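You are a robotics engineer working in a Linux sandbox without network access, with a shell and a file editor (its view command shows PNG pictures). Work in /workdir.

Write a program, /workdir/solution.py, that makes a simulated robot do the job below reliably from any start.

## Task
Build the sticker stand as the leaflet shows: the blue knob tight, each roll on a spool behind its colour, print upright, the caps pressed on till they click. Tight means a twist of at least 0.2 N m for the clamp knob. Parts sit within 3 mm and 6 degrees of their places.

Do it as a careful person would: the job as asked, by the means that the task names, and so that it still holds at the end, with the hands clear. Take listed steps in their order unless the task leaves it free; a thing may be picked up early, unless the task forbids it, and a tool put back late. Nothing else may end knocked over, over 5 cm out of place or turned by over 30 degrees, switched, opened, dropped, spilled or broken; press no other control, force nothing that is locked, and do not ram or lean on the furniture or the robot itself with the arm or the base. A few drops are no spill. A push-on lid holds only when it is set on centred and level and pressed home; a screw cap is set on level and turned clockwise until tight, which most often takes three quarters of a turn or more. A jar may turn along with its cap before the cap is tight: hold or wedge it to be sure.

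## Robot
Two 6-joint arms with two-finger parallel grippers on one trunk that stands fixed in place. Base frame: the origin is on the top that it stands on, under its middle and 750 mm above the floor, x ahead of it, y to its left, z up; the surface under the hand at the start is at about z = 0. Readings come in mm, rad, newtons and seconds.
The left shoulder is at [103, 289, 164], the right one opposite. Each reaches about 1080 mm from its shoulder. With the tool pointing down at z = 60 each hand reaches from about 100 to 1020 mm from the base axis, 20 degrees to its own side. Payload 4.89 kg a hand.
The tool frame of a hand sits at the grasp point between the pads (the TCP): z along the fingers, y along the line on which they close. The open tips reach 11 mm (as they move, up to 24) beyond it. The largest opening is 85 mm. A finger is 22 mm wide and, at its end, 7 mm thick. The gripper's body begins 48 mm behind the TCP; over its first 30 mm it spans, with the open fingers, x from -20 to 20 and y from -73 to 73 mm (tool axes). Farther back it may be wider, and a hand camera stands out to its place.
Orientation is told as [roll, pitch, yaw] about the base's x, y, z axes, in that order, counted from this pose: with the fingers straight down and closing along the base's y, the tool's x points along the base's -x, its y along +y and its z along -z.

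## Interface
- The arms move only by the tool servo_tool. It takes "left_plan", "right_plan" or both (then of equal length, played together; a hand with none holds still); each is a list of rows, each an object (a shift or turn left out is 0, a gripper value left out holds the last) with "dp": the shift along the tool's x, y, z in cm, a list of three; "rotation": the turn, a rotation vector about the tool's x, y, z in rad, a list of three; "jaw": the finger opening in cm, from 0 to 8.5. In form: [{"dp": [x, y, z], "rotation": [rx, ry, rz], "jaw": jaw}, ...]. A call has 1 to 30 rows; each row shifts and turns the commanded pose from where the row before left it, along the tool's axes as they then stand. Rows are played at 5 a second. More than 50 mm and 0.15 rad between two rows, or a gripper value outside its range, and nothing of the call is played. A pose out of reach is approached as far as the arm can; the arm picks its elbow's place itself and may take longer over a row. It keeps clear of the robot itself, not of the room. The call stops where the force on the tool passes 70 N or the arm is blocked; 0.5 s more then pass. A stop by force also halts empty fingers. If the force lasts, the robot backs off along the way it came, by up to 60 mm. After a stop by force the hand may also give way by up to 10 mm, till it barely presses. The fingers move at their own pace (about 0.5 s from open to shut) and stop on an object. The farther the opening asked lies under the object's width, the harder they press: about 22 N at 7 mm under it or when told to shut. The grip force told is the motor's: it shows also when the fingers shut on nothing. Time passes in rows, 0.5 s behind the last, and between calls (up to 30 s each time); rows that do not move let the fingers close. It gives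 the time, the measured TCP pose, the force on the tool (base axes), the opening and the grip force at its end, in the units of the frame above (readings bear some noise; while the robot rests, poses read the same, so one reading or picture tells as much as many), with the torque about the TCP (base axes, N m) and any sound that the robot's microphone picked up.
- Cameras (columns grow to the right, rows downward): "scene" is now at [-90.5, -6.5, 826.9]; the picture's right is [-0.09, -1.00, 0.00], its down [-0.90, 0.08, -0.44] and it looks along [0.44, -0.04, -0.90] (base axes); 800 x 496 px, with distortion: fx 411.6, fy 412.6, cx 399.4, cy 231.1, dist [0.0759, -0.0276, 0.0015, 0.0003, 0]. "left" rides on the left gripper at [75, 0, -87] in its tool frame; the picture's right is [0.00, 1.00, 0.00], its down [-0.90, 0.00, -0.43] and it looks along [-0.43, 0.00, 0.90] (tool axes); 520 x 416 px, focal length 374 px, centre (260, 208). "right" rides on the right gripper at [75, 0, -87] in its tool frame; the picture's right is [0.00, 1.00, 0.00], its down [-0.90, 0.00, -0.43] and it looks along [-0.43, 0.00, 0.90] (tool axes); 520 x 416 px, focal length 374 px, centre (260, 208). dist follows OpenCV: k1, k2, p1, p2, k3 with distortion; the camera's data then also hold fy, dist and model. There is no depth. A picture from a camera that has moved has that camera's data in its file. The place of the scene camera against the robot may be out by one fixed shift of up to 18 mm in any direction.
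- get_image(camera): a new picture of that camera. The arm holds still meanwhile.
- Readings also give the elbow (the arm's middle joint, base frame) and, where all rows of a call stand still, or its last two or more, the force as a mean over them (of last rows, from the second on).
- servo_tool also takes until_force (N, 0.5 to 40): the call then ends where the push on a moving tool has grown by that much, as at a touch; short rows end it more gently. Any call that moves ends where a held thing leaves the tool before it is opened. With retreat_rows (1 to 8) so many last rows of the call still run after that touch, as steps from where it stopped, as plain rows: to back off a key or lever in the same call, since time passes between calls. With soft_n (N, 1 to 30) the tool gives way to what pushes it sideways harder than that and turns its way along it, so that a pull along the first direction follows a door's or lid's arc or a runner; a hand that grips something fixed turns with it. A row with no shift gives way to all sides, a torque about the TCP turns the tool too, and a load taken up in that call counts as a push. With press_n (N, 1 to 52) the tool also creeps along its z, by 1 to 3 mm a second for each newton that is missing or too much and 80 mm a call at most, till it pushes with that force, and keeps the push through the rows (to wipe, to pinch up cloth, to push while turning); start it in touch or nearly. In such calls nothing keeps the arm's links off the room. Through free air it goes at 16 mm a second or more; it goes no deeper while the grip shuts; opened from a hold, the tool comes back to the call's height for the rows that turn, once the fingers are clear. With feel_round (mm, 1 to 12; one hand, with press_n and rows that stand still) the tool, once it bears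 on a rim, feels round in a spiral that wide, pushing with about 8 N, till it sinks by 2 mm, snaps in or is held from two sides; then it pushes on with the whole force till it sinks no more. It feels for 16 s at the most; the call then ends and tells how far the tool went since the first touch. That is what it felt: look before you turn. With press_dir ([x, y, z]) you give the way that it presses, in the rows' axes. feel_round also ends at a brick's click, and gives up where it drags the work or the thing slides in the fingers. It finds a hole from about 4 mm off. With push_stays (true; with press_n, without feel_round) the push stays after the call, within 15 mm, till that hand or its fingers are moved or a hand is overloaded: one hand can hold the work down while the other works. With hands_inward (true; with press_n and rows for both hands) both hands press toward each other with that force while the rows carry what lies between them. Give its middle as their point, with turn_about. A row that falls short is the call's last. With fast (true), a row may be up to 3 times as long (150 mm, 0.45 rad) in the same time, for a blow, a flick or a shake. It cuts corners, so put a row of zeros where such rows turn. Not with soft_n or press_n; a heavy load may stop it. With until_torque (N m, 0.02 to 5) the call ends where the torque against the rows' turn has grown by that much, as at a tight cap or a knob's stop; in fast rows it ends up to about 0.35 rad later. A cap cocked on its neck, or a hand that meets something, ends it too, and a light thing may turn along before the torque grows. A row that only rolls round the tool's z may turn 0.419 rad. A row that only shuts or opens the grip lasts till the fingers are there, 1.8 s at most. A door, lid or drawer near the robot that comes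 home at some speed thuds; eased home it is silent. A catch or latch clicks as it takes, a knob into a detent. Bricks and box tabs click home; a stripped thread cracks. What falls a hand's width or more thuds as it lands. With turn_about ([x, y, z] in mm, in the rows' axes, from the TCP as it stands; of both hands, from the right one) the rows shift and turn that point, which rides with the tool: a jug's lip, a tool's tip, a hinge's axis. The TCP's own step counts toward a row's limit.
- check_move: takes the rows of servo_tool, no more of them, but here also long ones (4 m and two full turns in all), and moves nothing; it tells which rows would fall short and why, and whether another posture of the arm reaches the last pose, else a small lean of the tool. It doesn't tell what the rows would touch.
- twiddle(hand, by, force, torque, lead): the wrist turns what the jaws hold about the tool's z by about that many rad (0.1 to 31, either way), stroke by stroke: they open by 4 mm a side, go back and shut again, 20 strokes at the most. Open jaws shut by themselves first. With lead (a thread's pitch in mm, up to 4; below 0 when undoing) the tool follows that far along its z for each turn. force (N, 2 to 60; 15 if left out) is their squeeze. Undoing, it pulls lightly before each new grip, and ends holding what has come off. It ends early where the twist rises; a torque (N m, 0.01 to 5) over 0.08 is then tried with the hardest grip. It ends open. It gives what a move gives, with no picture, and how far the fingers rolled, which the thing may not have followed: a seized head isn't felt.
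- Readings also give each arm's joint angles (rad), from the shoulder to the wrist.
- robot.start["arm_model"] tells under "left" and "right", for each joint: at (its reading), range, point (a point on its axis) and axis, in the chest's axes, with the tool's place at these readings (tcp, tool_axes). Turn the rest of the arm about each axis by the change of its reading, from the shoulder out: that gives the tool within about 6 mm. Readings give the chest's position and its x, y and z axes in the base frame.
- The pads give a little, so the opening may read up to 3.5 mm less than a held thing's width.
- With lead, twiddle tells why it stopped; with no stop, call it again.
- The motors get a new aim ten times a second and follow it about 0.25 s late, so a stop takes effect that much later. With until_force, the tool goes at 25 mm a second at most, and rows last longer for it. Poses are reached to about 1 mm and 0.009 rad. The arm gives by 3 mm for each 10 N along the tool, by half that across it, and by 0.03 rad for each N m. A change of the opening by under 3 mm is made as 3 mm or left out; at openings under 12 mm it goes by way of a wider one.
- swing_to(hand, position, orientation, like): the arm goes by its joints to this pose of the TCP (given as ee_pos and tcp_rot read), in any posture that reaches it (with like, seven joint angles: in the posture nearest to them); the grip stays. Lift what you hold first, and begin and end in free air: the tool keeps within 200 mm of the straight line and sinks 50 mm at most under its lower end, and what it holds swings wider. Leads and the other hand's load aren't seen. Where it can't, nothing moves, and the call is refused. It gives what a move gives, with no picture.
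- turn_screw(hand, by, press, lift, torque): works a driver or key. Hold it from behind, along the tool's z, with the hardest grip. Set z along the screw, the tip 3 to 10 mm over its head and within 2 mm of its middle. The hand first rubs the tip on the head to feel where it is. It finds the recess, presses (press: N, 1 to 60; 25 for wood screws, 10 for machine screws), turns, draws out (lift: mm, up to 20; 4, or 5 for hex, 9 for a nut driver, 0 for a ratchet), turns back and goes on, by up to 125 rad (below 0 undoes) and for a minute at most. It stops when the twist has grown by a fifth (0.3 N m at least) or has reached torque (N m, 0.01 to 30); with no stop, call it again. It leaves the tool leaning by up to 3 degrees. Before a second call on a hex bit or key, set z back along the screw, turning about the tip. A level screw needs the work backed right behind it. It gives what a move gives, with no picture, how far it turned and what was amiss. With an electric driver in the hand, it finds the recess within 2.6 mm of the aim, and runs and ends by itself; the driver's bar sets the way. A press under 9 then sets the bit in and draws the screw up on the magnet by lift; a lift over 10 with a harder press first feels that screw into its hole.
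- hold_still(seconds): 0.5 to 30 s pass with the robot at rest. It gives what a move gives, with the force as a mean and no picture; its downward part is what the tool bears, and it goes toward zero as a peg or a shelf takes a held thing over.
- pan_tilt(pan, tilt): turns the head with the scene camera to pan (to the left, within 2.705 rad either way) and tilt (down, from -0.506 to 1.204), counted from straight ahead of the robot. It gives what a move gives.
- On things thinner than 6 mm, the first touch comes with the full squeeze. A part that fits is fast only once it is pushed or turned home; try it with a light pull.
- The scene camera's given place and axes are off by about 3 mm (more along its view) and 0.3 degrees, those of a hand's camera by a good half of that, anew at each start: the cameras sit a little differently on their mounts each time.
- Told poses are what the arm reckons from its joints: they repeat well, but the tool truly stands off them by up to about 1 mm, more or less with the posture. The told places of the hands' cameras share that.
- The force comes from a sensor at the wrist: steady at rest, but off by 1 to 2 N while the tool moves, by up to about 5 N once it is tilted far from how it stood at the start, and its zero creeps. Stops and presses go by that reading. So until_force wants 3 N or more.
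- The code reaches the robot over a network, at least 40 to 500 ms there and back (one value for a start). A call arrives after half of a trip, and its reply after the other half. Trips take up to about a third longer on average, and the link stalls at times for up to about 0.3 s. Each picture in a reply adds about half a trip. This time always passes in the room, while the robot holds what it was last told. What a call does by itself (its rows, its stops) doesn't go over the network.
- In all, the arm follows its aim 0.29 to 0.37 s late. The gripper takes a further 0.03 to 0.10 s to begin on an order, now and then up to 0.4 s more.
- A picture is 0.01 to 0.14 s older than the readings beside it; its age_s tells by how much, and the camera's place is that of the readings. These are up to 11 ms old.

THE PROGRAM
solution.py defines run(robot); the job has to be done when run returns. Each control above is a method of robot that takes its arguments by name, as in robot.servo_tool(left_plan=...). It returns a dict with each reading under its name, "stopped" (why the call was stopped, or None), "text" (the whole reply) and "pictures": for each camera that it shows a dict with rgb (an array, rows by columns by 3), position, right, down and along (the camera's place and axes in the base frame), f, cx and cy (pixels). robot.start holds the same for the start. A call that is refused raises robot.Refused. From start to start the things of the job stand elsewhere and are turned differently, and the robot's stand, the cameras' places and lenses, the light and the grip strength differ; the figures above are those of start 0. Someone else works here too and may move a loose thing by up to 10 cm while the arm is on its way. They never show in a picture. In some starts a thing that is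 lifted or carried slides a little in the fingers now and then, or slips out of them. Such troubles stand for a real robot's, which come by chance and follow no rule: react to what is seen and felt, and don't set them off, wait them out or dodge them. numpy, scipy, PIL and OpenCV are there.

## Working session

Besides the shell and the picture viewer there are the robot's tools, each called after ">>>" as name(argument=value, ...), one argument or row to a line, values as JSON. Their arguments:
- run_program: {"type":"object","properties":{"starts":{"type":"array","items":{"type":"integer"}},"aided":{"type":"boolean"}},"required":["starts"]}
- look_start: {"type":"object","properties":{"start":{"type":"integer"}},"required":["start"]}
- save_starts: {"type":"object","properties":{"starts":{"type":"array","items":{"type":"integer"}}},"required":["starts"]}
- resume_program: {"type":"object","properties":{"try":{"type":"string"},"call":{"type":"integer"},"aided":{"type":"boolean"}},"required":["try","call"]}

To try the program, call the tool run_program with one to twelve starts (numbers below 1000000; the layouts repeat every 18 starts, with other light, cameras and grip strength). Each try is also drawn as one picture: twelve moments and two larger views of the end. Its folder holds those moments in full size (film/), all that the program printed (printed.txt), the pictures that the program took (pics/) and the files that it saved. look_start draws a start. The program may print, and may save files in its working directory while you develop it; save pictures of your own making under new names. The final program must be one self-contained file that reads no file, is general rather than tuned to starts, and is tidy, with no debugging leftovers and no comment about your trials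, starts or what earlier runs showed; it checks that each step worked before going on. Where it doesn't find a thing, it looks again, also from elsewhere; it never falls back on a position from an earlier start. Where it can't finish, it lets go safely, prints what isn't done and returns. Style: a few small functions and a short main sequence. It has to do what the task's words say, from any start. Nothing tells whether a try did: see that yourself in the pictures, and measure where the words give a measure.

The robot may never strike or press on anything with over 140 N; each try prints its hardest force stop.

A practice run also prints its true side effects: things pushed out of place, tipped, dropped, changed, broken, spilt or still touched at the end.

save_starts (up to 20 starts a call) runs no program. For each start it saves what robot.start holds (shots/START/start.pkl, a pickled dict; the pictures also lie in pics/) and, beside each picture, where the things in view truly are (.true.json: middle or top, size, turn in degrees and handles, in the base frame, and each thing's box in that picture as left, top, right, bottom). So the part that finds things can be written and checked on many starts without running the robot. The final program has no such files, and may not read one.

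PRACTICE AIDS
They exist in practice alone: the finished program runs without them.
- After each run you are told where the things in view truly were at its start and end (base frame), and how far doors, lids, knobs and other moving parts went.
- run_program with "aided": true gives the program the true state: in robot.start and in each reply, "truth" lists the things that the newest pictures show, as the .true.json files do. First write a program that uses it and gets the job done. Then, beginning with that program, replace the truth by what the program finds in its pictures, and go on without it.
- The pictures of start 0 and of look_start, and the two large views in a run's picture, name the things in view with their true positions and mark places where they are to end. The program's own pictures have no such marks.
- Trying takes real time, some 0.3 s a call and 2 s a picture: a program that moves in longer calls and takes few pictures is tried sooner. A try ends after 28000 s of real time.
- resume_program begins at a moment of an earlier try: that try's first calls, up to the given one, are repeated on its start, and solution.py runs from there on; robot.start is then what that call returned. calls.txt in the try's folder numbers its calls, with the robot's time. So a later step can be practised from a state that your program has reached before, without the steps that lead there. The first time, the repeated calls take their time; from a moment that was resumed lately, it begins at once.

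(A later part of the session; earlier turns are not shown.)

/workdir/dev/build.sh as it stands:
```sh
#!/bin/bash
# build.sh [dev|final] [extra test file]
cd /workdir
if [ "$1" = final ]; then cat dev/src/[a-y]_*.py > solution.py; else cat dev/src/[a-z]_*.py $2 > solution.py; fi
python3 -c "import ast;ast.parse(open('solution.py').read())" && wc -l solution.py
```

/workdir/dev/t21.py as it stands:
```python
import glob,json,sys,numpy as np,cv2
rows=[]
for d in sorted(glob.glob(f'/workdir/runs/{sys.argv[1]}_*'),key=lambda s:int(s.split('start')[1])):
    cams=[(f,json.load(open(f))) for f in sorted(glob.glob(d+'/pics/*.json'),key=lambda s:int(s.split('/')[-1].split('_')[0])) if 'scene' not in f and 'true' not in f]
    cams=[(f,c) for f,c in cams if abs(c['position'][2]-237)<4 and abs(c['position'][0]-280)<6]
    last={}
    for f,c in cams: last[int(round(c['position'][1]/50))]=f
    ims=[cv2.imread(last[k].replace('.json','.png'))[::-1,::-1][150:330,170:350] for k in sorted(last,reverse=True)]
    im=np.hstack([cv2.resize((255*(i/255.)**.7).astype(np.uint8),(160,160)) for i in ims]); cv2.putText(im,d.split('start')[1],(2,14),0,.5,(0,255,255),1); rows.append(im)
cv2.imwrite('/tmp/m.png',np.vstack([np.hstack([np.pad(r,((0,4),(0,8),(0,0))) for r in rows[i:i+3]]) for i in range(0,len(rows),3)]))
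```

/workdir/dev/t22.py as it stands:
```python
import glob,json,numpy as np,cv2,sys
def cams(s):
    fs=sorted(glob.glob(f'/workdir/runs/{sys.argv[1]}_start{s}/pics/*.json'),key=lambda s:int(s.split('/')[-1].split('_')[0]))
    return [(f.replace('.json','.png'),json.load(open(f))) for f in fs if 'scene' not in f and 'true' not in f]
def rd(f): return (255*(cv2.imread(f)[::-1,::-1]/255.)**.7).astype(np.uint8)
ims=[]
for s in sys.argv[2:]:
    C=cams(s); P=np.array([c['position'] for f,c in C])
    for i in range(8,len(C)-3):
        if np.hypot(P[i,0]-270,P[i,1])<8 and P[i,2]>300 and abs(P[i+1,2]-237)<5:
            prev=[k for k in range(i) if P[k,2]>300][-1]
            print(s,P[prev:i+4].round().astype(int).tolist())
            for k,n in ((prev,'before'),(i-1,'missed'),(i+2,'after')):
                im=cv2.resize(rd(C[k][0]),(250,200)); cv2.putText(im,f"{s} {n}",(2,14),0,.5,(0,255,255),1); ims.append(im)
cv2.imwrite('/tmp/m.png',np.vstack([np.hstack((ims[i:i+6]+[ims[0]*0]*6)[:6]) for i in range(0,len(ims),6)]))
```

>>> run_program(
  starts=[76082,536,508,517,532,21,105,23],
  aided=true,
)

```text
start 76082: the program ran to its end; ended at 13 s after 12 calls; force stops 0; side effects: none; picture: runs/043_start76082/film.png
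truly, at the start (base frame, mm): roll spool middle [360.0, 250.0, 32.0], turned -90.0 degrees; red sticker roll middle [365.0, -320.0, 28.0], turned -90.0 degrees; roll spool middle [235.0, 255.0, 32.0], turned -90.0 degrees; yellow sticker roll middle [285.0, -225.0, 28.0], turned -90.0 degrees; roll spool middle [300.0, 360.0, 32.0], turned -90.0 degrees; green sticker roll middle [380.0, -225.0, 28.0], turned -90.0 degrees; guide bar middle [188.0, 10.0, 34.0], turned -90.0 degrees; spindle cap middle [200.0, -225.0, 19.0], turned -90.0 degrees; spindle cap middle [205.0, -300.0, 19.0], turned -90.0 degrees; spindle cap middle [280.0, -315.0, 19.0], turned -90.0 degrees; leaflet middle [545.0, 10.0, 133.0], turned -90.0 degrees; sticker stand base middle [320.0, 10.0, 45.0], turned -90.0 degrees; sticker kit board middle [295.0, 10.0, 19.0], turned -90.0 degrees
truly, at the end (base frame, mm): roll spool middle [360.0, 250.0, 32.0], turned -90.0 degrees; red sticker roll middle [365.0, -320.0, 28.0], turned -90.0 degrees; roll spool middle [235.0, 255.0, 32.0], turned -90.0 degrees; yellow sticker roll middle [285.0, -225.0, 28.0], turned -90.0 degrees; roll spool middle [300.0, 360.0, 32.0], turned -90.0 degrees; green sticker roll middle [380.0, -225.0, 28.0], turned -90.0 degrees; guide bar middle [188.0, 10.0, 34.0], turned -90.0 degrees; spindle cap middle [200.0, -225.0, 19.0], turned -90.0 degrees; spindle cap middle [205.0, -300.0, 19.0], turned -90.0 degrees; spindle cap middle [280.0, -315.0, 19.0], turned -90.0 degrees; clamp knob middle [187.0, 337.0, 17.0], turned -62.0 degrees; sticker stand base middle [320.0, 10.0, 45.0], turned -90.0 degrees; sticker kit board middle [295.0, 10.0, 19.0], turned -90.0 degrees; leaflet middle [545.0, 10.0, 133.0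], turned -90.0 degrees
opening moves done

start 536: the program ran to its end; ended at 15 s after 12 calls; force stops 0; side effects: none; picture: runs/043_start536/film.png
truly, at the start (base frame, mm): roll spool middle [360.0, 250.0, 32.0], turned -90.0 degrees; red sticker roll middle [365.0, -320.0, 28.0], turned -90.0 degrees; roll spool middle [235.0, 255.0, 32.0], turned -90.0 degrees; yellow sticker roll middle [285.0, -225.0, 28.0], turned -90.0 degrees; roll spool middle [300.0, 360.0, 32.0], turned -90.0 degrees; green sticker roll middle [380.0, -225.0, 28.0], turned -90.0 degrees; guide bar middle [188.0, 10.0, 34.0], turned -90.0 degrees; spindle cap middle [200.0, -225.0, 19.0], turned -90.0 degrees; spindle cap middle [205.0, -300.0, 19.0], turned -90.0 degrees; spindle cap middle [280.0, -315.0, 19.0], turned -90.0 degrees; leaflet middle [545.0, 10.0, 133.0], turned -90.0 degrees; sticker stand base middle [320.0, 10.0, 45.0], turned -90.0 degrees; sticker kit board middle [295.0, 10.0, 19.0], turned -90.0 degrees
truly, at the end (base frame, mm): roll spool middle [360.0, 250.0, 32.0], turned -90.0 degrees; red sticker roll middle [365.0, -320.0, 28.0], turned -90.0 degrees; roll spool middle [235.0, 255.0, 32.0], turned -90.0 degrees; yellow sticker roll middle [285.0, -225.0, 28.0], turned -90.0 degrees; roll spool middle [300.0, 360.0, 32.0], turned -90.0 degrees; green sticker roll middle [380.0, -225.0, 28.0], turned -90.0 degrees; guide bar middle [188.0, 10.0, 34.0], turned -90.0 degrees; spindle cap middle [200.0, -225.0, 19.0], turned -90.0 degrees; spindle cap middle [205.0, -300.0, 19.0], turned -90.0 degrees; spindle cap middle [280.0, -315.0, 19.0], turned -90.0 degrees; clamp knob middle [187.0, 337.0, 17.0], turned -62.0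 degrees; sticker stand base middle [320.0, 10.0, 45.0], turned -90.0 degrees; sticker kit board middle [295.0, 10.0, 19.0], turned -90.0 degrees; leaflet middle [545.0, 10.0, 133.0], turned -90.0 degrees
opening moves done

start 508: the program ran to its end; ended at 15 s after 12 calls; force stops 0; side effects: none; picture: runs/043_start508/film.png
truly, at the start (base frame, mm): roll spool middle [360.0, 150.0, 32.0], turned -90.0 degrees; red sticker roll middle [351.0, -408.0, 28.0], turned 2.0 degrees; roll spool middle [235.0, 155.0, 32.0], turned -90.0 degrees; yellow sticker roll middle [285.0, -325.0, 28.0], turned -90.0 degrees; roll spool middle [300.0, 260.0, 32.0], turned -90.0 degrees; green sticker roll middle [380.0, -325.0, 28.0], turned -90.0 degrees; guide bar middle [110.0, -62.0, 26.0], turned -92.0 degrees; spindle cap middle [200.0, -325.0, 19.0], turned -90.0 degrees; spindle cap middle [205.0, -400.0, 19.0], turned -90.0 degrees; spindle cap middle [280.0, -415.0, 19.0], turned -90.0 degrees; clamp knob middle [200.0, 245.0, 17.0], turned -90.0 degrees; leaflet middle [545.0, -90.0, 133.0], turned -90.0 degrees; sticker stand base middle [320.0, -90.0, 45.0], turned -90.0 degrees; sticker kit board middle [295.0, -90.0, 19.0], turned -90.0 degrees
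truly, at the end (base frame, mm): roll spool middle [360.0, 150.0, 32.0], turned -90.0 degrees; red sticker roll middle [351.0, -408.0, 28.0], turned 2.0 degrees; roll spool middle [235.0, 155.0, 32.0], turned -90.0 degrees; yellow sticker roll middle [285.0, -325.0, 28.0], turned -90.0 degrees; roll spool middle [300.0, 260.0, 32.0], turned -90.0 degrees; green sticker roll middle [380.0, -325.0, 28.0], turned -90.0 degrees; guide bar middle [110.0, -62.0, 26.0], turned -92.0 degrees; spindle cap middle [200.0, -325.0, 19.0], turned -90.0 degrees; spindle cap middle [205.0, -400.0, 19.0], turned -90.0 degrees; spindle cap middle [280.0, -415.0, 19.0], turned -90.0 degrees; clamp knob middle [200.0, 245.0, 17.0], turned -90.0 degrees; sticker stand base middle [320.0, -90.0, 45.0], turned -90.0 degrees; sticker kit board middle [295.0, -90.0, 19.0], turned -90.0 degrees; leaflet middle [545.0, -90.0, 133.0], turned -90.0 degrees
opening moves done

start 517: the program ran to its end; ended at 13 s after 12 calls; force stops 0; side effects: none; picture: runs/043_start517/film.png
truly, at the start (base frame, mm): roll spool middle [374.0, 152.0, 32.0], turned -99.0 degrees; red sticker roll middle [365.0, -420.0, 28.0], turned -90.0 degrees; roll spool middle [235.0, 155.0, 32.0], turned -90.0 degrees; yellow sticker roll middle [285.0, -325.0, 28.0], turned -90.0 degrees; roll spool middle [300.0, 260.0, 32.0], turned -90.0 degrees; green sticker roll middle [380.0, -325.0, 28.0], turned -90.0 degrees; guide bar middle [188.0, -90.0, 34.0], turned -90.0 degrees; spindle cap middle [200.0, -325.0, 19.0], turned -90.0 degrees; spindle cap middle [205.0, -400.0, 19.0], turned -90.0 degrees; spindle cap middle [280.0, -415.0, 19.0], turned -90.0 degrees; clamp knob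 middle [200.0, 245.0, 17.0], turned -90.0 degrees; leaflet middle [547.0, 10.0, 133.0], turned -90.0 degrees; sticker stand base middle [320.0, -90.0, 45.0], turned -90.0 degrees; sticker kit board middle [295.0, -90.0, 19.0], turned -90.0 degrees
truly, at the end (base frame, mm): roll spool middle [374.0, 152.0, 32.0], turned -99.0 degrees; red sticker roll middle [365.0, -420.0, 28.0], turned -90.0 degrees; roll spool middle [235.0, 155.0, 32.0], turned -90.0 degrees; yellow sticker roll middle [285.0, -325.0, 28.0], turned -90.0 degrees; roll spool middle [300.0, 260.0, 32.0], turned -90.0 degrees; green sticker roll middle [380.0, -325.0, 28.0], turned -90.0 degrees; guide bar middle [188.0, -90.0, 34.0], turned -90.0 degrees; spindle cap middle [200.0, -325.0, 19.0], turned -90.0 degrees; spindle cap middle [205.0, -400.0, 19.0], turned -90.0 degrees; spindle cap middle [280.0, -415.0, 19.0], turned -90.0 degrees; clamp knob middle [200.0, 245.0, 17.0], turned -90.0 degrees; sticker stand base middle [320.0, -90.0, 45.0], turned -90.0 degrees; sticker kit board middle [295.0, -90.0, 19.0], turned -90.0 degrees; leaflet middle [547.0, 10.0, 133.0], turned -90.0 degrees
opening moves done

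start 532: the program ran to its end; ended at 17 s after 12 calls; force stops 0; side effects: none; picture: runs/043_start532/film.png
truly, at the start (base frame, mm): roll spool middle [360.0, 200.0, 32.0], turned -90.0 degrees; red sticker roll middle [365.0, -370.0, 28.0], turned -90.0 degrees; roll spool middle [235.0, 205.0, 32.0], turned -90.0 degrees; yellow sticker roll middle [274.0, -276.0, 28.0], turned 73.0 degrees; roll spool middle [300.0, 310.0, 32.0], turned -90.0 degrees; green sticker roll middle [380.0, -275.0, 28.0], turned -90.0 degrees; guide bar middle [188.0, -40.0, 34.0], turned -90.0 degrees; spindle cap middle [200.0, -275.0, 19.0], turned -90.0 degrees; spindle cap middle [205.0, -350.0, 19.0], turned -90.0 degrees; spindle cap middle [280.0, -365.0, 19.0], turned -90.0 degrees; clamp knob middle [207.0, 275.0, 17.0], turned 17.0 degrees; leaflet middle [545.0, -40.0, 133.0], turned -90.0 degrees; sticker stand base middle [320.0, -40.0, 45.0], turned -90.0 degrees; sticker kit board middle [295.0, -40.0, 19.0], turned -90.0 degrees
truly, at the end (base frame, mm): roll spool middle [360.0, 200.0, 32.0], turned -90.0 degrees; red sticker roll middle [365.0, -370.0, 28.0], turned -90.0 degrees; roll spool middle [235.0, 205.0, 32.0], turned -90.0 degrees; yellow sticker roll middle [274.0, -276.0, 28.0], turned 73.0 degrees; roll spool middle [300.0, 310.0, 32.0], turned -90.0 degrees; green sticker roll middle [380.0, -275.0, 28.0], turned -90.0 degrees; guide bar middle [188.0, -40.0, 34.0], turned -90.0 degrees; spindle cap middle [200.0, -275.0, 19.0], turned -90.0 degrees; spindle cap middle [205.0, -350.0, 19.0], turned -90.0 degrees; spindle cap middle [280.0, -365.0, 19.0], turned -90.0 degrees; clamp knob middle [207.0, 275.0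, 17.0], turned 17.0 degrees; sticker stand base middle [320.0, -40.0, 45.0], turned -90.0 degrees; sticker kit board middle [295.0, -40.0, 19.0], turned -90.0 degrees; leaflet middle [545.0, -40.0, 133.0], turned -90.0 degrees
opening moves done

start 21: the program ran to its end; ended at 14 s after 12 calls; force stops 0; side effects: none; picture: runs/043_start21/film.png
truly, at the start (base frame, mm): roll spool middle [360.0, 200.0, 32.0], turned -90.0 degrees; red sticker roll middle [365.0, -370.0, 28.0], turned -90.0 degrees; roll spool middle [235.0, 205.0, 32.0], turned -90.0 degrees; yellow sticker roll middle [298.0, -270.0, 28.0], turned 154.0 degrees; roll spool middle [300.0, 310.0, 32.0], turned -90.0 degrees; green sticker roll middle [394.0, -277.0, 28.0], turned 110.0 degrees; guide bar middle [188.0, -40.0, 34.0], turned -90.0 degrees; spindle cap middle [200.0, -275.0, 19.0], turned -90.0 degrees; spindle cap middle [295.0, -347.0, 19.0], turned -108.0 degrees; clamp knob middle [200.0, 295.0, 17.0], turned -90.0 degrees
truly, at the end (base frame, mm): roll spool middle [360.0, 200.0, 32.0], turned -90.0 degrees; red sticker roll middle [365.0, -370.0, 28.0], turned -90.0 degrees; roll spool middle [235.0, 205.0, 32.0], turned -90.0 degrees; yellow sticker roll middle [298.0, -270.0, 28.0], turned 154.0 degrees; roll spool middle [300.0, 310.0, 32.0], turned -90.0 degrees; green sticker roll middle [394.0, -277.0, 28.0], turned 110.0 degrees; guide bar middle [188.0, -40.0, 34.0], turned -90.0 degrees; spindle cap middle [200.0, -275.0, 19.0], turned -90.0 degrees; spindle cap middle [205.0, -350.0, 19.0], turned -90.0 degrees; spindle cap middle [295.0, -347.0, 19.0], turned -108.0 degrees; clamp knob middle [200.0, 295.0, 17.0],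 turned -90.0 degrees; sticker stand base middle [320.0, -40.0, 45.0], turned -90.0 degrees; sticker kit board middle [295.0, -40.0, 19.0], turned -90.0 degrees; leaflet middle [545.0, -40.0, 133.0], turned -90.0 degrees
opening moves done

start 105: the program ran to its end; ended at 16 s after 12 calls; force stops 0; side effects: none; picture: runs/043_start105/film.png
truly, at the start (base frame, mm): roll spool middle [360.0, 150.0, 32.0], turned -90.0 degrees; red sticker roll middle [370.0, -436.0, 28.0], turned -2.0 degrees; roll spool middle [235.0, 155.0, 32.0], turned -90.0 degrees; yellow sticker roll middle [285.0, -325.0, 28.0], turned -90.0 degrees; roll spool middle [300.0, 260.0, 32.0], turned -90.0 degrees; green sticker roll middle [380.0, -325.0, 28.0], turned -90.0 degrees; guide bar middle [188.0, -90.0, 34.0], turned -90.0 degrees; spindle cap middle [200.0, -325.0, 19.0], turned -90.0 degrees; spindle cap middle [289.0, -414.0, 19.0], turned 52.0 degrees; clamp knob middle [194.0, 237.0, 17.0], turned -4.0 degrees
truly, at the end (base frame, mm): roll spool middle [360.0, 150.0, 32.0], turned -90.0 degrees; red sticker roll middle [370.0, -436.0, 28.0], turned -2.0 degrees; roll spool middle [235.0, 155.0, 32.0], turned -90.0 degrees; yellow sticker roll middle [285.0, -325.0, 28.0], turned -90.0 degrees; roll spool middle [300.0, 260.0, 32.0], turned -90.0 degrees; green sticker roll middle [380.0, -325.0, 28.0], turned -90.0 degrees; guide bar middle [188.0, -90.0, 34.0], turned -90.0 degrees; spindle cap middle [200.0, -325.0, 19.0], turned -90.0 degrees; spindle cap middle [205.0, -400.0, 19.0], turned -90.0 degrees; spindle cap middle [289.0, -414.0, 19.0], turned 52.0 degrees; clamp knob middle [194.0, 237.0, 17.0], turned -4.0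 degrees; sticker stand base middle [320.0, -90.0, 45.0], turned -90.0 degrees; sticker kit board middle [295.0, -90.0, 19.0], turned -90.0 degrees; leaflet middle [545.0, -90.0, 133.0], turned -90.0 degrees
opening moves done

start 23: the program ran to its end; ended at 15 s after 12 calls; force stops 0; side effects: none; picture: runs/043_start23/film.png
truly, at the start (base frame, mm): roll spool middle [360.0, 200.0, 32.0], turned -90.0 degrees; red sticker roll middle [365.0, -370.0, 28.0], turned -90.0 degrees; roll spool middle [235.0, 205.0, 32.0], turned -90.0 degrees; yellow sticker roll middle [285.0, -275.0, 28.0], turned -90.0 degrees; roll spool middle [300.0, 310.0, 32.0], turned -90.0 degrees; green sticker roll middle [380.0, -275.0, 28.0], turned -90.0 degrees; guide bar middle [133.0, 26.0, 32.0], turned 105.0 degrees; spindle cap middle [200.0, -275.0, 19.0], turned -90.0 degrees; spindle cap middle [205.0, -350.0, 19.0], turned -90.0 degrees; spindle cap middle [280.0, -365.0, 19.0], turned -90.0 degrees; clamp knob middle [215.0, 304.0, 17.0], turned -96.0 degrees; leaflet middle [549.0, -21.0, 133.0], turned -91.0 degrees; sticker stand base middle [320.0, -40.0, 45.0], turned -90.0 degrees; sticker kit board middle [295.0, -40.0, 19.0], turned -90.0 degrees
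truly, at the end (base frame, mm): roll spool middle [360.0, 200.0, 32.0], turned -90.0 degrees; red sticker roll middle [365.0, -370.0, 28.0], turned -90.0 degrees; roll spool middle [235.0, 205.0, 32.0], turned -90.0 degrees; yellow sticker roll middle [285.0, -275.0, 28.0], turned -90.0 degrees; roll spool middle [300.0, 310.0, 32.0], turned -90.0 degrees; green sticker roll middle [380.0, -275.0, 28.0], turned -90.0 degrees; guide bar middle [133.0, 26.0, 32.0], turned 105.0 degrees; spindle cap middle [200.0, -275.0, 19.0], turned -90.0 degrees; spindle cap middle [205.0, -350.0, 19.0], turned -90.0 degrees; spindle cap middle [280.0, -365.0, 19.0], turned -90.0 degrees; clamp knob middle [215.0, 304.0, 17.0], turned -96.0 degrees; sticker stand base middle [320.0, -40.0, 45.0], turned -90.0 degrees; sticker kit board middle [295.0, -40.0, 19.0], turned -90.0 degrees; leaflet middle [549.0, -21.0, 133.0], turned -91.0 degrees
opening moves done
```

```bash
cd /workdir; cp -r dev/src dev/old/src_044; dev/build.sh final; md5sum solution.py; awk 'length>120' solution.py; grep -n "_log\|pickle\|open(\|truth" solution.py; tail -16 solution.py
```

```text
1006 solution.py
826a70a914e321c296e314d81961127e  solution.py

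def run(robot):
    bench = Bench(robot)
    try:
        bench.spread_arms()
        bench.change_arms()
        bench.find_stand()
        for spot in LOOKOUTS[:3]:
            bench.survey(spot)
        for step in leaflet_steps(list(bench.words)):
            bench.do(step)
        bench.arm.go_aside(parked=False)
        print('The sticker stand is built.')
    except (Setback, robot.Refused) as trouble:
        undone = leaflet_steps(list(bench.words) or ROLLS)[len(bench.fitted):]
        print(f'Stopped: {trouble}. Not fitted: {", ".join(step.part.name for step in undone) or "nothing"}.')
```

>>> run_program(
  starts=[600026,610003,620012,630003,640014,650005,660014,670005,680014,690006,700018,710027],
)

```text
start 600026: the program ran to its end; ended at 630 s after 340 calls; force stops 0; side effects: none; picture: runs/044_start600026/film.png
truly, at the start (base frame, mm): roll spool middle [360.0, 250.0, 32.0], turned -90.0 degrees; red sticker roll middle [365.0, -320.0, 28.0], turned -90.0 degrees; roll spool middle [235.0, 255.0, 32.0], turned -90.0 degrees; yellow sticker roll middle [285.0, -225.0, 28.0], turned -90.0 degrees; roll spool middle [300.0, 360.0, 32.0], turned -90.0 degrees; green sticker roll middle [380.0, -225.0, 28.0], turned -90.0 degrees; guide bar middle [188.0, 10.0, 34.0], turned -90.0 degrees; spindle cap middle [200.0, -225.0, 19.0], turned -90.0 degrees; spindle cap middle [205.0, -300.0, 19.0], turned -90.0 degrees; spindle cap middle [280.0, -315.0, 19.0], turned -90.0 degrees; leaflet middle [545.0, 10.0, 133.0], turned -90.0 degrees; sticker stand base middle [320.0, 10.0, 45.0], turned -90.0 degrees; sticker kit board middle [295.0, 10.0, 19.0], turned -90.0 degrees
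truly, at the end (base frame, mm): roll spool middle [355.0, -91.0, 47.0], turned -90.0 degrees; red sticker roll middle [355.0, 109.0, 47.0], turned -90.0 degrees; roll spool middle [355.0, 9.0, 47.0], turned -90.0 degrees; yellow sticker roll middle [355.0, 8.0, 47.0], turned -90.0 degrees; roll spool middle [355.0, 110.0, 47.0], turned -90.0 degrees; green sticker roll middle [355.0, -90.0, 47.0], turned -90.0 degrees; guide bar middle [264.0, 9.0, 46.0], turned -90.0 degrees; spindle cap middle [354.0, 110.0, 81.0], turned -90.0 degrees; spindle cap middle [355.0, -90.0, 81.0], turned -90.0 degrees; spindle cap middle [354.0, 10.0, 81.0], turned -90.0 degrees; clamp knob middle [264.0, 9.0, 41.0], turned -101.0 degrees; leaflet middle [545.0, 10.0, 133.0], turned -90.0 degrees; sticker stand base middle [319.0, 10.0, 45.0], turned -90.0 degrees; sticker kit board middle [295.0, 10.0, 19.0], turned -90.0 degrees
The sticker stand is built.

start 610003: the program ran to its end; ended at 659 s after 336 calls; force stops 0; side effects: none; picture: runs/044_start610003/film.png
truly, at the start (base frame, mm): roll spool middle [360.0, 200.0, 32.0], turned -90.0 degrees; red sticker roll middle [365.0, -370.0, 28.0], turned -90.0 degrees; roll spool middle [235.0, 205.0, 32.0], turned -90.0 degrees; yellow sticker roll middle [285.0, -275.0, 28.0], turned -90.0 degrees; roll spool middle [300.0, 310.0, 32.0], turned -90.0 degrees; green sticker roll middle [380.0, -275.0, 28.0], turned -90.0 degrees; guide bar middle [188.0, -40.0, 34.0], turned -90.0 degrees; spindle cap middle [200.0, -275.0, 19.0], turned -90.0 degrees; spindle cap middle [205.0, -350.0, 19.0], turned -90.0 degrees; spindle cap middle [280.0, -365.0, 19.0], turned -90.0 degrees; clamp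 knob middle [200.0, 295.0, 17.0], turned -90.0 degrees; leaflet middle [545.0, -40.0, 133.0], turned -90.0 degrees; sticker stand base middle [320.0, -40.0, 45.0], turned -90.0 degrees; sticker kit board middle [295.0, -40.0, 19.0], turned -90.0 degrees
truly, at the end (base frame, mm): roll spool middle [355.0, -140.0, 47.0], turned -90.0 degrees; red sticker roll middle [355.0, 60.0, 47.0], turned -90.0 degrees; roll spool middle [355.0, -40.0, 47.0], turned -90.0 degrees; yellow sticker roll middle [356.0, -41.0, 47.0], turned -90.0 degrees; roll spool middle [355.0, 60.0, 47.0], turned -90.0 degrees; green sticker roll middle [355.0, -141.0, 47.0], turned -90.0 degrees; guide bar middle [265.0, -40.0, 46.0], turned -90.0 degrees; spindle cap middle [355.0, 60.0, 81.0], turned -90.0 degrees; spindle cap middle [355.0, -140.0, 81.0], turned -69.0 degrees; spindle cap middle [355.0, -40.0, 81.0], turned -90.0 degrees; clamp knob middle [265.0, -40.0, 41.0], turned -123.0 degrees; leaflet middle [545.0, -40.0, 133.0], turned -90.0 degrees; sticker stand base middle [320.0, -40.0, 45.0], turned -90.0 degrees; sticker kit board middle [295.0, -40.0, 19.0], turned -90.0 degrees
The sticker stand is built.

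start 620012: the program ran to its end; ended at 650 s after 338 calls; force stops 0; side effects: none; picture: runs/044_start620012/film.png
truly, at the start (base frame, mm): roll spool middle [360.0, 200.0, 32.0], turned -90.0 degrees; red sticker roll middle [365.0, -370.0, 28.0], turned -90.0 degrees; roll spool middle [235.0, 205.0, 32.0], turned -90.0 degrees; yellow sticker roll middle [303.0, -259.0, 28.0], turned -2.0 degrees; roll spool middle [300.0, 310.0, 32.0], turned -90.0 degrees; green sticker roll middle [397.0, -275.0, 28.0], turned 134.0 degrees; guide bar middle [188.0, -40.0, 34.0], turned -90.0 degrees; spindle cap middle [200.0, -275.0, 19.0], turned -90.0 degrees; spindle cap middle [205.0, -350.0, 19.0], turned -90.0 degrees; spindle cap middle [280.0, -365.0, 19.0], turned -90.0 degrees; clamp knob middle [200.0, 295.0, 17.0], turned -90.0 degrees; leaflet middle [545.0, -40.0, 133.0], turned -90.0 degrees; sticker stand base middle [320.0, -40.0, 45.0], turned -90.0 degrees; sticker kit board middle [295.0, -40.0, 19.0], turned -90.0 degrees
truly, at the end (base frame, mm): roll spool middle [356.0, -140.0, 47.0], turned -90.0 degrees; red sticker roll middle [355.0, 60.0, 47.0], turned -90.0 degrees; roll spool middle [356.0, -41.0, 47.0], turned -90.0 degrees; yellow sticker roll middle [357.0, -41.0, 47.0], turned -1.0 degrees; roll spool middle [356.0, 60.0, 47.0], turned -90.0 degrees; green sticker roll middle [356.0, -141.0, 47.0], turned 134.0 degrees; guide bar middle [266.0, -41.0, 46.0], turned -90.0 degrees; spindle cap middle [355.0, 60.0, 81.0], turned -90.0 degrees; spindle cap middle [355.0, -140.0, 81.0], turned -68.0 degrees; spindle cap middle [355.0, -40.0, 81.0], turned -90.0 degrees; clamp knob middle [265.0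, -40.0, 41.0], turned -110.0 degrees; leaflet middle [545.0, -40.0, 133.0], turned -90.0 degrees; sticker stand base middle [320.0, -40.0, 45.0], turned -90.0 degrees; sticker kit board middle [295.0, -40.0, 19.0], turned -90.0 degrees
The sticker stand is built.

start 630003: the program ran to its end; ended at 618 s after 336 calls; force stops 0; side effects: none; picture: runs/044_start630003/film.png
truly, at the start (base frame, mm): roll spool middle [360.0, 200.0, 32.0], turned -90.0 degrees; red sticker roll middle [365.0, -370.0, 28.0], turned -90.0 degrees; roll spool middle [235.0, 205.0, 32.0], turned -90.0 degrees; yellow sticker roll middle [298.0, -270.0, 28.0], turned 154.0 degrees; roll spool middle [300.0, 310.0, 32.0], turned -90.0 degrees; green sticker roll middle [394.0, -277.0, 28.0], turned 110.0 degrees; guide bar middle [188.0, -40.0, 34.0], turned -90.0 degrees; spindle cap middle [200.0, -275.0, 19.0], turned -90.0 degrees; spindle cap middle [205.0, -350.0, 19.0], turned -90.0 degrees; spindle cap middle [295.0, -347.0, 19.0], turned -108.0 degrees; clamp knob middle [200.0, 295.0, 17.0], turned -90.0 degrees; leaflet middle [545.0, -40.0, 133.0], turned -90.0 degrees; sticker stand base middle [320.0, -40.0, 45.0], turned -90.0 degrees; sticker kit board middle [295.0, -40.0, 19.0], turned -90.0 degrees
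truly, at the end (base frame, mm): roll spool middle [356.0, -141.0, 47.0], turned -83.0 degrees; red sticker roll middle [355.0, 60.0, 47.0], turned -90.0 degrees; roll spool middle [356.0, -41.0, 47.0], turned -90.0 degrees; yellow sticker roll middle [356.0, -41.0, 47.0], turned 154.0 degrees; roll spool middle [356.0, 60.0, 47.0], turned -90.0 degrees; green sticker roll middle [356.0, -140.0, 47.0], turned 110.0 degrees; guide bar middle [266.0, -40.0, 46.0], turned -90.0 degrees; spindle cap middle [355.0, 60.0, 81.0], turned -96.0 degrees; spindle cap middle [355.0, -140.0, 81.0], turned -69.0 degrees; spindle cap middle [355.0, -40.0, 81.0], turned -108.0 degrees; clamp knob middle [265.0, -40.0, 41.0], turned -135.0 degrees; leaflet middle [545.0, -40.0, 133.0], turned -90.0 degrees; sticker stand base middle [320.0, -40.0, 45.0], turned -90.0 degrees; sticker kit board middle [295.0, -40.0, 19.0], turned -90.0 degrees
The sticker stand is built.

start 640014: the program ran to its end; ended at 706 s after 337 calls; force stops 0; side effects: none; picture: runs/044_start640014/film.png
truly, at the start (base frame, mm): roll spool middle [360.0, 200.0, 32.0], turned -90.0 degrees; red sticker roll middle [365.0, -370.0, 28.0], turned -90.0 degrees; roll spool middle [235.0, 205.0, 32.0], turned -90.0 degrees; yellow sticker roll middle [285.0, -275.0, 28.0], turned -90.0 degrees; roll spool middle [300.0, 310.0, 32.0], turned -90.0 degrees; green sticker roll middle [398.0, -264.0, 28.0], turned 21.0 degrees; guide bar middle [188.0, -40.0, 34.0], turned -90.0 degrees; spindle cap middle [200.0, -275.0, 19.0], turned -90.0 degrees; spindle cap middle [280.0, -365.0, 19.0], turned -90.0 degrees; clamp knob middle [209.0, 285.0, 17.0], turned -56.0 degrees
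truly, at the end (base frame, mm): roll spool middle [355.0, -140.0, 47.0], turned -90.0 degrees; red sticker roll middle [356.0, 59.0, 47.0], turned -90.0 degrees; roll spool middle [355.0, -40.0, 47.0], turned -90.0 degrees; yellow sticker roll middle [355.0, -40.0, 47.0], turned -90.0 degrees; roll spool middle [355.0, 59.0, 47.0], turned -90.0 degrees; green sticker roll middle [356.0, -141.0, 47.0], turned 22.0 degrees; guide bar middle [265.0, -41.0, 46.0], turned -90.0 degrees; spindle cap middle [355.0, 60.0, 81.0], turned -90.0 degrees; spindle cap middle [355.0, -140.0, 81.0], turned -69.0 degrees; spindle cap middle [355.0, -40.0, 81.0], turned -90.0 degrees; clamp knob middle [265.0, -41.0, 41.0], turned -85.0 degrees; leaflet middle [545.0, -40.0, 133.0], turned -90.0 degrees; sticker stand base middle [320.0, -40.0, 45.0], turned -90.0 degrees; sticker kit board middle [295.0, -40.0, 19.0], turned -90.0 degrees
The sticker stand is built.

start 650005: the program ran to its end; ended at 639 s after 337 calls; force stops 0; side effects: none; picture: runs/044_start650005/film.png
truly, at the start (base frame, mm): roll spool middle [360.0, 200.0, 32.0], turned -90.0 degrees; red sticker roll middle [380.0, -380.0, 28.0], turned -31.0 degrees; roll spool middle [235.0, 205.0, 32.0], turned -90.0 degrees; yellow sticker roll middle [285.0, -275.0, 28.0], turned -90.0 degrees; roll spool middle [300.0, 310.0, 32.0], turned -90.0 degrees; green sticker roll middle [380.0, -275.0, 28.0], turned -90.0 degrees; guide bar middle [188.0, -40.0, 34.0], turned -90.0 degrees; spindle cap middle [200.0, -275.0, 19.0], turned -90.0 degrees; spindle cap middle [205.0, -350.0, 19.0], turned -90.0 degrees; spindle cap middle [276.0, -384.0, 19.0], turned 8.0 degrees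; clamp knob middle [200.0, 295.0, 17.0], turned -90.0 degrees; leaflet middle [545.0, -40.0, 133.0], turned -90.0 degrees; sticker stand base middle [320.0, -40.0, 45.0], turned -90.0 degrees; sticker kit board middle [295.0, -40.0, 19.0], turned -90.0 degrees
truly, at the end (base frame, mm): roll spool middle [355.0, -140.0, 47.0], turned -90.0 degrees; red sticker roll middle [355.0, 59.0, 47.0], turned -30.0 degrees; roll spool middle [355.0, -41.0, 47.0], turned -90.0 degrees; yellow sticker roll middle [354.0, -41.0, 47.0], turned -90.0 degrees; roll spool middle [355.0, 59.0, 47.0], turned -90.0 degrees; green sticker roll middle [355.0, -141.0, 47.0], turned -90.0 degrees; guide bar middle [264.0, -41.0, 46.0], turned -90.0 degrees; spindle cap middle [355.0, 60.0, 81.0], turned -90.0 degrees; spindle cap middle [355.0, -40.0, 81.0], turned -68.0 degrees; spindle cap middle [355.0, -140.0, 81.0], turned 7.0 degrees; clamp knob middle [265.0, -41.0, 41.0], turned -120.0 degrees; leaflet middle [545.0, -40.0, 133.0], turned -90.0 degrees; sticker stand base middle [320.0, -40.0, 45.0], turned -90.0 degrees; sticker kit board middle [295.0, -40.0, 19.0], turned -90.0 degrees
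The sticker stand is built.

start 660014: the program ran to its end; ended at 800 s after 337 calls; force stops 0; side effects: none; picture: runs/044_start660014/film.png
truly, at the start (base frame, mm): roll spool middle [360.0, 200.0, 32.0], turned -90.0 degrees; red sticker roll middle [365.0, -370.0, 28.0], turned -90.0 degrees; roll spool middle [235.0, 205.0, 32.0], turned -90.0 degrees; yellow sticker roll middle [285.0, -275.0, 28.0], turned -90.0 degrees; roll spool middle [300.0, 310.0, 32.0], turned -90.0 degrees; green sticker roll middle [380.0, -275.0, 28.0], turned -90.0 degrees; guide bar middle [188.0, -40.0, 34.0], turned -90.0 degrees; spindle cap middle [200.0, -275.0, 19.0], turned -90.0 degrees; spindle cap middle [280.0, -365.0, 19.0], turned -90.0 degrees; clamp knob middle [200.0, 295.0, 17.0], turned -90.0 degrees; leaflet middle [545.0, -40.0, 133.0], turned -90.0 degrees
truly, at the end (base frame, mm): roll spool middle [356.0, -141.0, 47.0], turned -90.0 degrees; red sticker roll middle [354.0, 59.0, 47.0], turned -90.0 degrees; roll spool middle [355.0, -40.0, 47.0], turned -90.0 degrees; yellow sticker roll middle [355.0, -41.0, 47.0], turned -90.0 degrees; roll spool middle [354.0, 59.0, 47.0], turned -90.0 degrees; green sticker roll middle [356.0, -141.0, 47.0], turned -90.0 degrees; guide bar middle [265.0, -41.0, 46.0], turned -90.0 degrees; spindle cap middle [355.0, 59.0, 81.0], turned -90.0 degrees; spindle cap middle [355.0, -141.0, 81.0], turned -69.0 degrees; spindle cap middle [355.0, -41.0, 81.0], turned -90.0 degrees; clamp knob middle [265.0, -41.0, 41.0], turned -123.0 degrees; leaflet middle [545.0, -40.0, 133.0], turned -90.0 degrees; sticker stand base middle [320.0, -41.0, 45.0], turned -90.0 degrees; sticker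 kit board middle [295.0, -40.0, 19.0], turned -90.0 degrees
The sticker stand is built.

start 670005: the program ran to its end; ended at 806 s after 545 calls; force stops 0; side effects: none; picture: runs/044_start670005/film.png
truly, at the start (base frame, mm): roll spool middle [360.0, 200.0, 32.0], turned -90.0 degrees; red sticker roll middle [365.0, -370.0, 28.0], turned -90.0 degrees; roll spool middle [235.0, 205.0, 32.0], turned -90.0 degrees; yellow sticker roll middle [285.0, -275.0, 28.0], turned -90.0 degrees; roll spool middle [300.0, 310.0, 32.0], turned -90.0 degrees; green sticker roll middle [380.0, -275.0, 28.0], turned -90.0 degrees; guide bar middle [188.0, -40.0, 34.0], turned -90.0 degrees; spindle cap middle [200.0, -275.0, 19.0], turned -90.0 degrees; spindle cap middle [205.0, -350.0, 19.0], turned -90.0 degrees; spindle cap middle [280.0, -365.0, 19.0], turned -90.0 degrees; leaflet middle [545.0, -40.0, 133.0], turned -90.0 degrees; sticker stand base middle [320.0, -40.0, 45.0], turned -90.0 degrees; sticker kit board middle [295.0, -40.0, 19.0], turned -90.0 degrees
truly, at the end (base frame, mm): roll spool middle [355.0, -140.0, 47.0], turned -97.0 degrees; red sticker roll middle [355.0, 59.0, 47.0], turned -90.0 degrees; roll spool middle [355.0, -40.0, 47.0], turned -90.0 degrees; yellow sticker roll middle [355.0, -41.0, 47.0], turned -90.0 degrees; roll spool middle [355.0, 59.0, 47.0], turned -91.0 degrees; green sticker roll middle [355.0, -141.0, 47.0], turned -90.0 degrees; guide bar middle [266.0, -40.0, 46.0], turned -90.0 degrees; spindle cap middle [355.0, 60.0, 81.0], turned -90.0 degrees; spindle cap middle [355.0, -40.0, 81.0], turned -69.0 degrees; spindle cap middle [355.0, -140.0, 81.0], turned -93.0 degrees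; clamp knob middle [265.0, -40.0, 41.0], turned -122.0 degrees; leaflet middle [545.0, -40.0, 133.0], turned -90.0 degrees; sticker stand base middle [320.0, -40.0, 45.0], turned -90.0 degrees; sticker kit board middle [295.0, -40.0, 19.0], turned -90.0 degrees
cap: it is not where it was
cap: it is not where it was
cap: it has to be stood up and gripped anew
The sticker stand is built.

start 680014: the program ran to its end; ended at 752 s after 392 calls; force stops 0; side effects: none; picture: runs/044_start680014/film.png
truly, at the start (base frame, mm): roll spool middle [360.0, 200.0, 32.0], turned -90.0 degrees; red sticker roll middle [365.0, -370.0, 28.0], turned -90.0 degrees; roll spool middle [235.0, 205.0, 32.0], turned -90.0 degrees; yellow sticker roll middle [274.0, -276.0, 28.0], turned 73.0 degrees; roll spool middle [300.0, 310.0, 32.0], turned -90.0 degrees; green sticker roll middle [380.0, -275.0, 28.0], turned -90.0 degrees; guide bar middle [188.0, -40.0, 34.0], turned -90.0 degrees; spindle cap middle [200.0, -275.0, 19.0], turned -90.0 degrees; spindle cap middle [205.0, -350.0, 19.0], turned -90.0 degrees; spindle cap middle [280.0, -365.0, 19.0], turned -90.0 degrees; clamp knob middle [207.0, 275.0, 17.0], turned 17.0 degrees; leaflet middle [545.0, -40.0, 133.0], turned -90.0 degrees; sticker stand base middle [320.0, -40.0, 45.0], turned -90.0 degrees; sticker kit board middle [295.0, -40.0, 19.0], turned -90.0 degrees
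truly, at the end (base frame, mm): roll spool middle [355.0, -140.0, 47.0], turned -90.0 degrees; red sticker roll middle [355.0, 60.0, 47.0], turned -90.0 degrees; roll spool middle [355.0, -41.0, 47.0], turned -90.0 degrees; yellow sticker roll middle [355.0, -41.0, 47.0], turned 73.0 degrees; roll spool middle [355.0, 60.0, 47.0], turned -90.0 degrees; green sticker roll middle [355.0, -140.0, 47.0], turned -98.0 degrees; guide bar middle [265.0, -41.0, 46.0], turned -90.0 degrees; spindle cap middle [355.0, 60.0, 81.0], turned -90.0 degrees; spindle cap middle [355.0, -140.0, 81.0], turned -69.0 degrees; spindle cap middle [355.0, -40.0, 81.0], turned -90.0 degrees; clamp knob middle [265.0, -41.0, 41.0], turned -6.0 degrees; leaflet middle [545.0, -40.0, 133.0], turned -90.0 degrees; sticker stand base middle [320.0, -41.0, 45.0], turned -90.0 degrees; sticker kit board middle [295.0, -40.0, 19.0], turned -90.0 degrees
cap: it is not where it was
The sticker stand is built.

start 690006: the program ran to its end; ended at 646 s after 371 calls; force stops 0; side effects: none; picture: runs/044_start690006/film.png
truly, at the start (base frame, mm): roll spool middle [360.0, 150.0, 32.0], turned -90.0 degrees; red sticker roll middle [365.0, -420.0, 28.0], turned -90.0 degrees; roll spool middle [235.0, 155.0, 32.0], turned -90.0 degrees; yellow sticker roll middle [285.0, -325.0, 28.0], turned -90.0 degrees; roll spool middle [300.0, 260.0, 32.0], turned -90.0 degrees; green sticker roll middle [380.0, -325.0, 28.0], turned -90.0 degrees; guide bar middle [188.0, -90.0, 34.0], turned -90.0 degrees; spindle cap middle [200.0, -325.0, 19.0], turned -90.0 degrees; spindle cap middle [205.0, -400.0, 19.0], turned -90.0 degrees; spindle cap middle [280.0, -415.0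, 19.0], turned -90.0 degrees; clamp knob middle [200.0, 245.0, 17.0], turned -90.0 degrees; leaflet middle [545.0, -90.0, 133.0], turned -90.0 degrees; sticker stand base middle [320.0, -90.0, 45.0], turned -90.0 degrees; sticker kit board middle [295.0, -90.0, 19.0], turned -90.0 degrees
truly, at the end (base frame, mm): roll spool middle [356.0, -191.0, 47.0], turned -90.0 degrees; red sticker roll middle [355.0, 10.0, 47.0], turned -90.0 degrees; roll spool middle [355.0, -91.0, 47.0], turned -89.0 degrees; yellow sticker roll middle [356.0, -91.0, 47.0], turned -90.0 degrees; roll spool middle [355.0, 9.0, 47.0], turned -90.0 degrees; green sticker roll middle [356.0, -191.0, 47.0], turned -90.0 degrees; guide bar middle [264.0, -91.0, 46.0], turned -90.0 degrees; spindle cap middle [355.0, 9.0, 81.0], turned -90.0 degrees; spindle cap middle [355.0, -191.0, 81.0], turned -136.0 degrees; spindle cap middle [355.0, -91.0, 81.0], turned -90.0 degrees; clamp knob middle [265.0, -91.0, 41.0], turned -126.0 degrees; leaflet middle [545.0, -90.0, 133.0], turned -90.0 degrees; sticker stand base middle [320.0, -91.0, 45.0], turned -90.0 degrees; sticker kit board middle [295.0, -90.0, 19.0], turned -90.0 degrees
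spool: it is not where it was
The sticker stand is built.

start 700018: the program ran to its end; ended at 787 s after 366 calls; force stops 0; side effects: none; picture: runs/044_start700018/film.png
truly, at the start (base frame, mm): roll spool middle [360.0, 200.0, 32.0], turned -90.0 degrees; red sticker roll middle [377.0, -366.0, 28.0], turned 35.0 degrees; roll spool middle [235.0, 205.0, 32.0], turned -90.0 degrees; yellow sticker roll middle [285.0, -275.0, 28.0], turned -90.0 degrees; roll spool middle [300.0, 310.0, 32.0], turned -90.0 degrees; green sticker roll middle [380.0, -275.0, 28.0], turned -90.0 degrees; guide bar middle [105.0, -6.0, 26.0], turned -94.0 degrees; spindle cap middle [200.0, -275.0, 19.0], turned -90.0 degrees; spindle cap middle [205.0, -350.0, 19.0], turned -90.0 degrees; spindle cap middle [280.0, -365.0, 19.0], turned -90.0 degrees; clamp knob middle [200.0, 295.0, 17.0], turned -90.0 degrees; leaflet middle [545.0, -40.0, 133.0], turned -90.0 degrees; sticker stand base middle [320.0, -40.0, 45.0], turned -90.0 degrees; sticker kit board middle [295.0, -40.0, 19.0], turned -90.0 degrees
truly, at the end (base frame, mm): roll spool middle [355.0, -141.0, 47.0], turned -90.0 degrees; red sticker roll middle [354.0, 60.0, 47.0], turned 34.0 degrees; roll spool middle [355.0, -41.0, 47.0], turned -90.0 degrees; yellow sticker roll middle [355.0, -41.0, 47.0], turned -90.0 degrees; roll spool middle [355.0, 60.0, 47.0], turned -90.0 degrees; green sticker roll middle [355.0, -141.0, 47.0], turned -48.0 degrees; guide bar middle [265.0, -40.0, 46.0], turned -90.0 degrees; spindle cap middle [355.0, 59.0, 81.0], turned -90.0 degrees; spindle cap middle [355.0, -141.0, 81.0], turned -69.0 degrees; spindle cap middle [355.0, -41.0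, 81.0], turned -90.0 degrees; clamp knob middle [265.0, -41.0, 41.0], turned -110.0 degrees; leaflet middle [545.0, -40.0, 133.0], turned -90.0 degrees; sticker stand base middle [320.0, -41.0, 45.0], turned -90.0 degrees; sticker kit board middle [295.0, -40.0, 19.0], turned -90.0 degrees
green roll: it is not where it was
The sticker stand is built.

start 710027: the program ran to its end; ended at 815 s after 365 calls; force stops 0; side effects: none; picture: runs/044_start710027/film.png
truly, at the start (base frame, mm): roll spool middle [360.0, 200.0, 32.0], turned -90.0 degrees; red sticker roll middle [365.0, -370.0, 28.0], turned -90.0 degrees; roll spool middle [235.0, 205.0, 32.0], turned -90.0 degrees; yellow sticker roll middle [276.0, -287.0, 28.0], turned 103.0 degrees; roll spool middle [300.0, 310.0, 32.0], turned -90.0 degrees; green sticker roll middle [374.0, -268.0, 28.0], turned -170.0 degrees; guide bar middle [115.0, -21.0, 26.0], turned -94.0 degrees; spindle cap middle [200.0, -275.0, 19.0], turned -90.0 degrees; spindle cap middle [205.0, -350.0, 19.0], turned -90.0 degrees; spindle cap middle [267.0, -378.0, 19.0], turned 32.0 degrees; leaflet middle [545.0, -40.0, 133.0], turned -90.0 degrees; sticker stand base middle [320.0, -40.0, 45.0], turned -90.0 degrees; sticker kit board middle [295.0, -40.0, 19.0], turned -90.0 degrees
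truly, at the end (base frame, mm): roll spool middle [355.0, -140.0, 47.0], turned -90.0 degrees; red sticker roll middle [355.0, 58.0, 47.0], turned -90.0 degrees; roll spool middle [355.0, -41.0, 47.0], turned -90.0 degrees; yellow sticker roll middle [355.0, -41.0, 47.0], turned 103.0 degrees; roll spool middle [355.0, 59.0, 47.0], turned -90.0 degrees; green sticker roll middle [355.0, -141.0, 47.0], turned -169.0 degrees; guide bar middle [264.0, -41.0, 46.0], turned -90.0 degrees; spindle cap middle [354.0, 60.0, 81.0], turned -90.0 degrees; spindle cap middle [355.0, -40.0, 81.0], turned -68.0 degrees; spindle cap middle [355.0, -140.0, 81.0], turned 33.0 degrees; clamp knob middle [265.0, -41.0, 41.0], turned -128.0 degrees; leaflet middle [545.0, -40.0, 133.0], turned -90.0 degrees; sticker stand base middle [320.0, -41.0, 45.0], turned -90.0 degrees; sticker kit board middle [295.0, -40.0, 19.0], turned -90.0 degrees
clamp knob: it is not where it was
The sticker stand is built.
```

```bash
cd /workdir/dev; python3 t21.py 044; cp /tmp/m.png /tmp/print.png; python3 t22.py 044 670005 680014 690006 700018 710027
```

```text
670005 [[281, -366, 391], [206, -367, 222], [205, -366, 123], [272, 0, 390], [282, -41, 237], [280, -366, 390], [208, -352, 250]]
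670005 [[291, -453, 390], [291, -453, 250], [270, 1, 392], [254, -455, 238], [243, -441, 139], [269, 0, 392]]
670005 [[270, 1, 392], [254, -455, 238], [243, -441, 139], [269, 0, 392], [280, -140, 238], [292, -452, 392], [288, -450, 252]]
670005 [[271, 0, 389], [269, 1, 392], [251, -452, 238], [241, -453, 141], [270, 1, 392]]
670005 [[269, 1, 392], [251, -452, 238], [241, -453, 141], [270, 1, 392], [281, -140, 238], [333, -400, 392], [330, -400, 252]]
680014 [[200, -275, 390], [125, -276, 222], [124, -276, 121], [279, 59, 203], [279, 59, 186], [269, -2, 390], [279, 59, 236], [373, 197, 390], [374, 197, 250]]
690006 [[232, 154, 393], [159, 154, 224], [160, 155, 138], [269, 1, 392], [279, -90, 238], [235, 155, 391], [204, 111, 253]]
700018 [[378, -274, 390], [304, -275, 222], [305, -275, 128], [268, -1, 390], [278, -140, 237], [378, -275, 390], [304, -258, 250]]
710027 [[181, 299, 391], [182, 224, 223], [183, 223, 125], [269, 0, 392], [263, -116, 238], [181, 298, 391], [206, 371, 252]]
```

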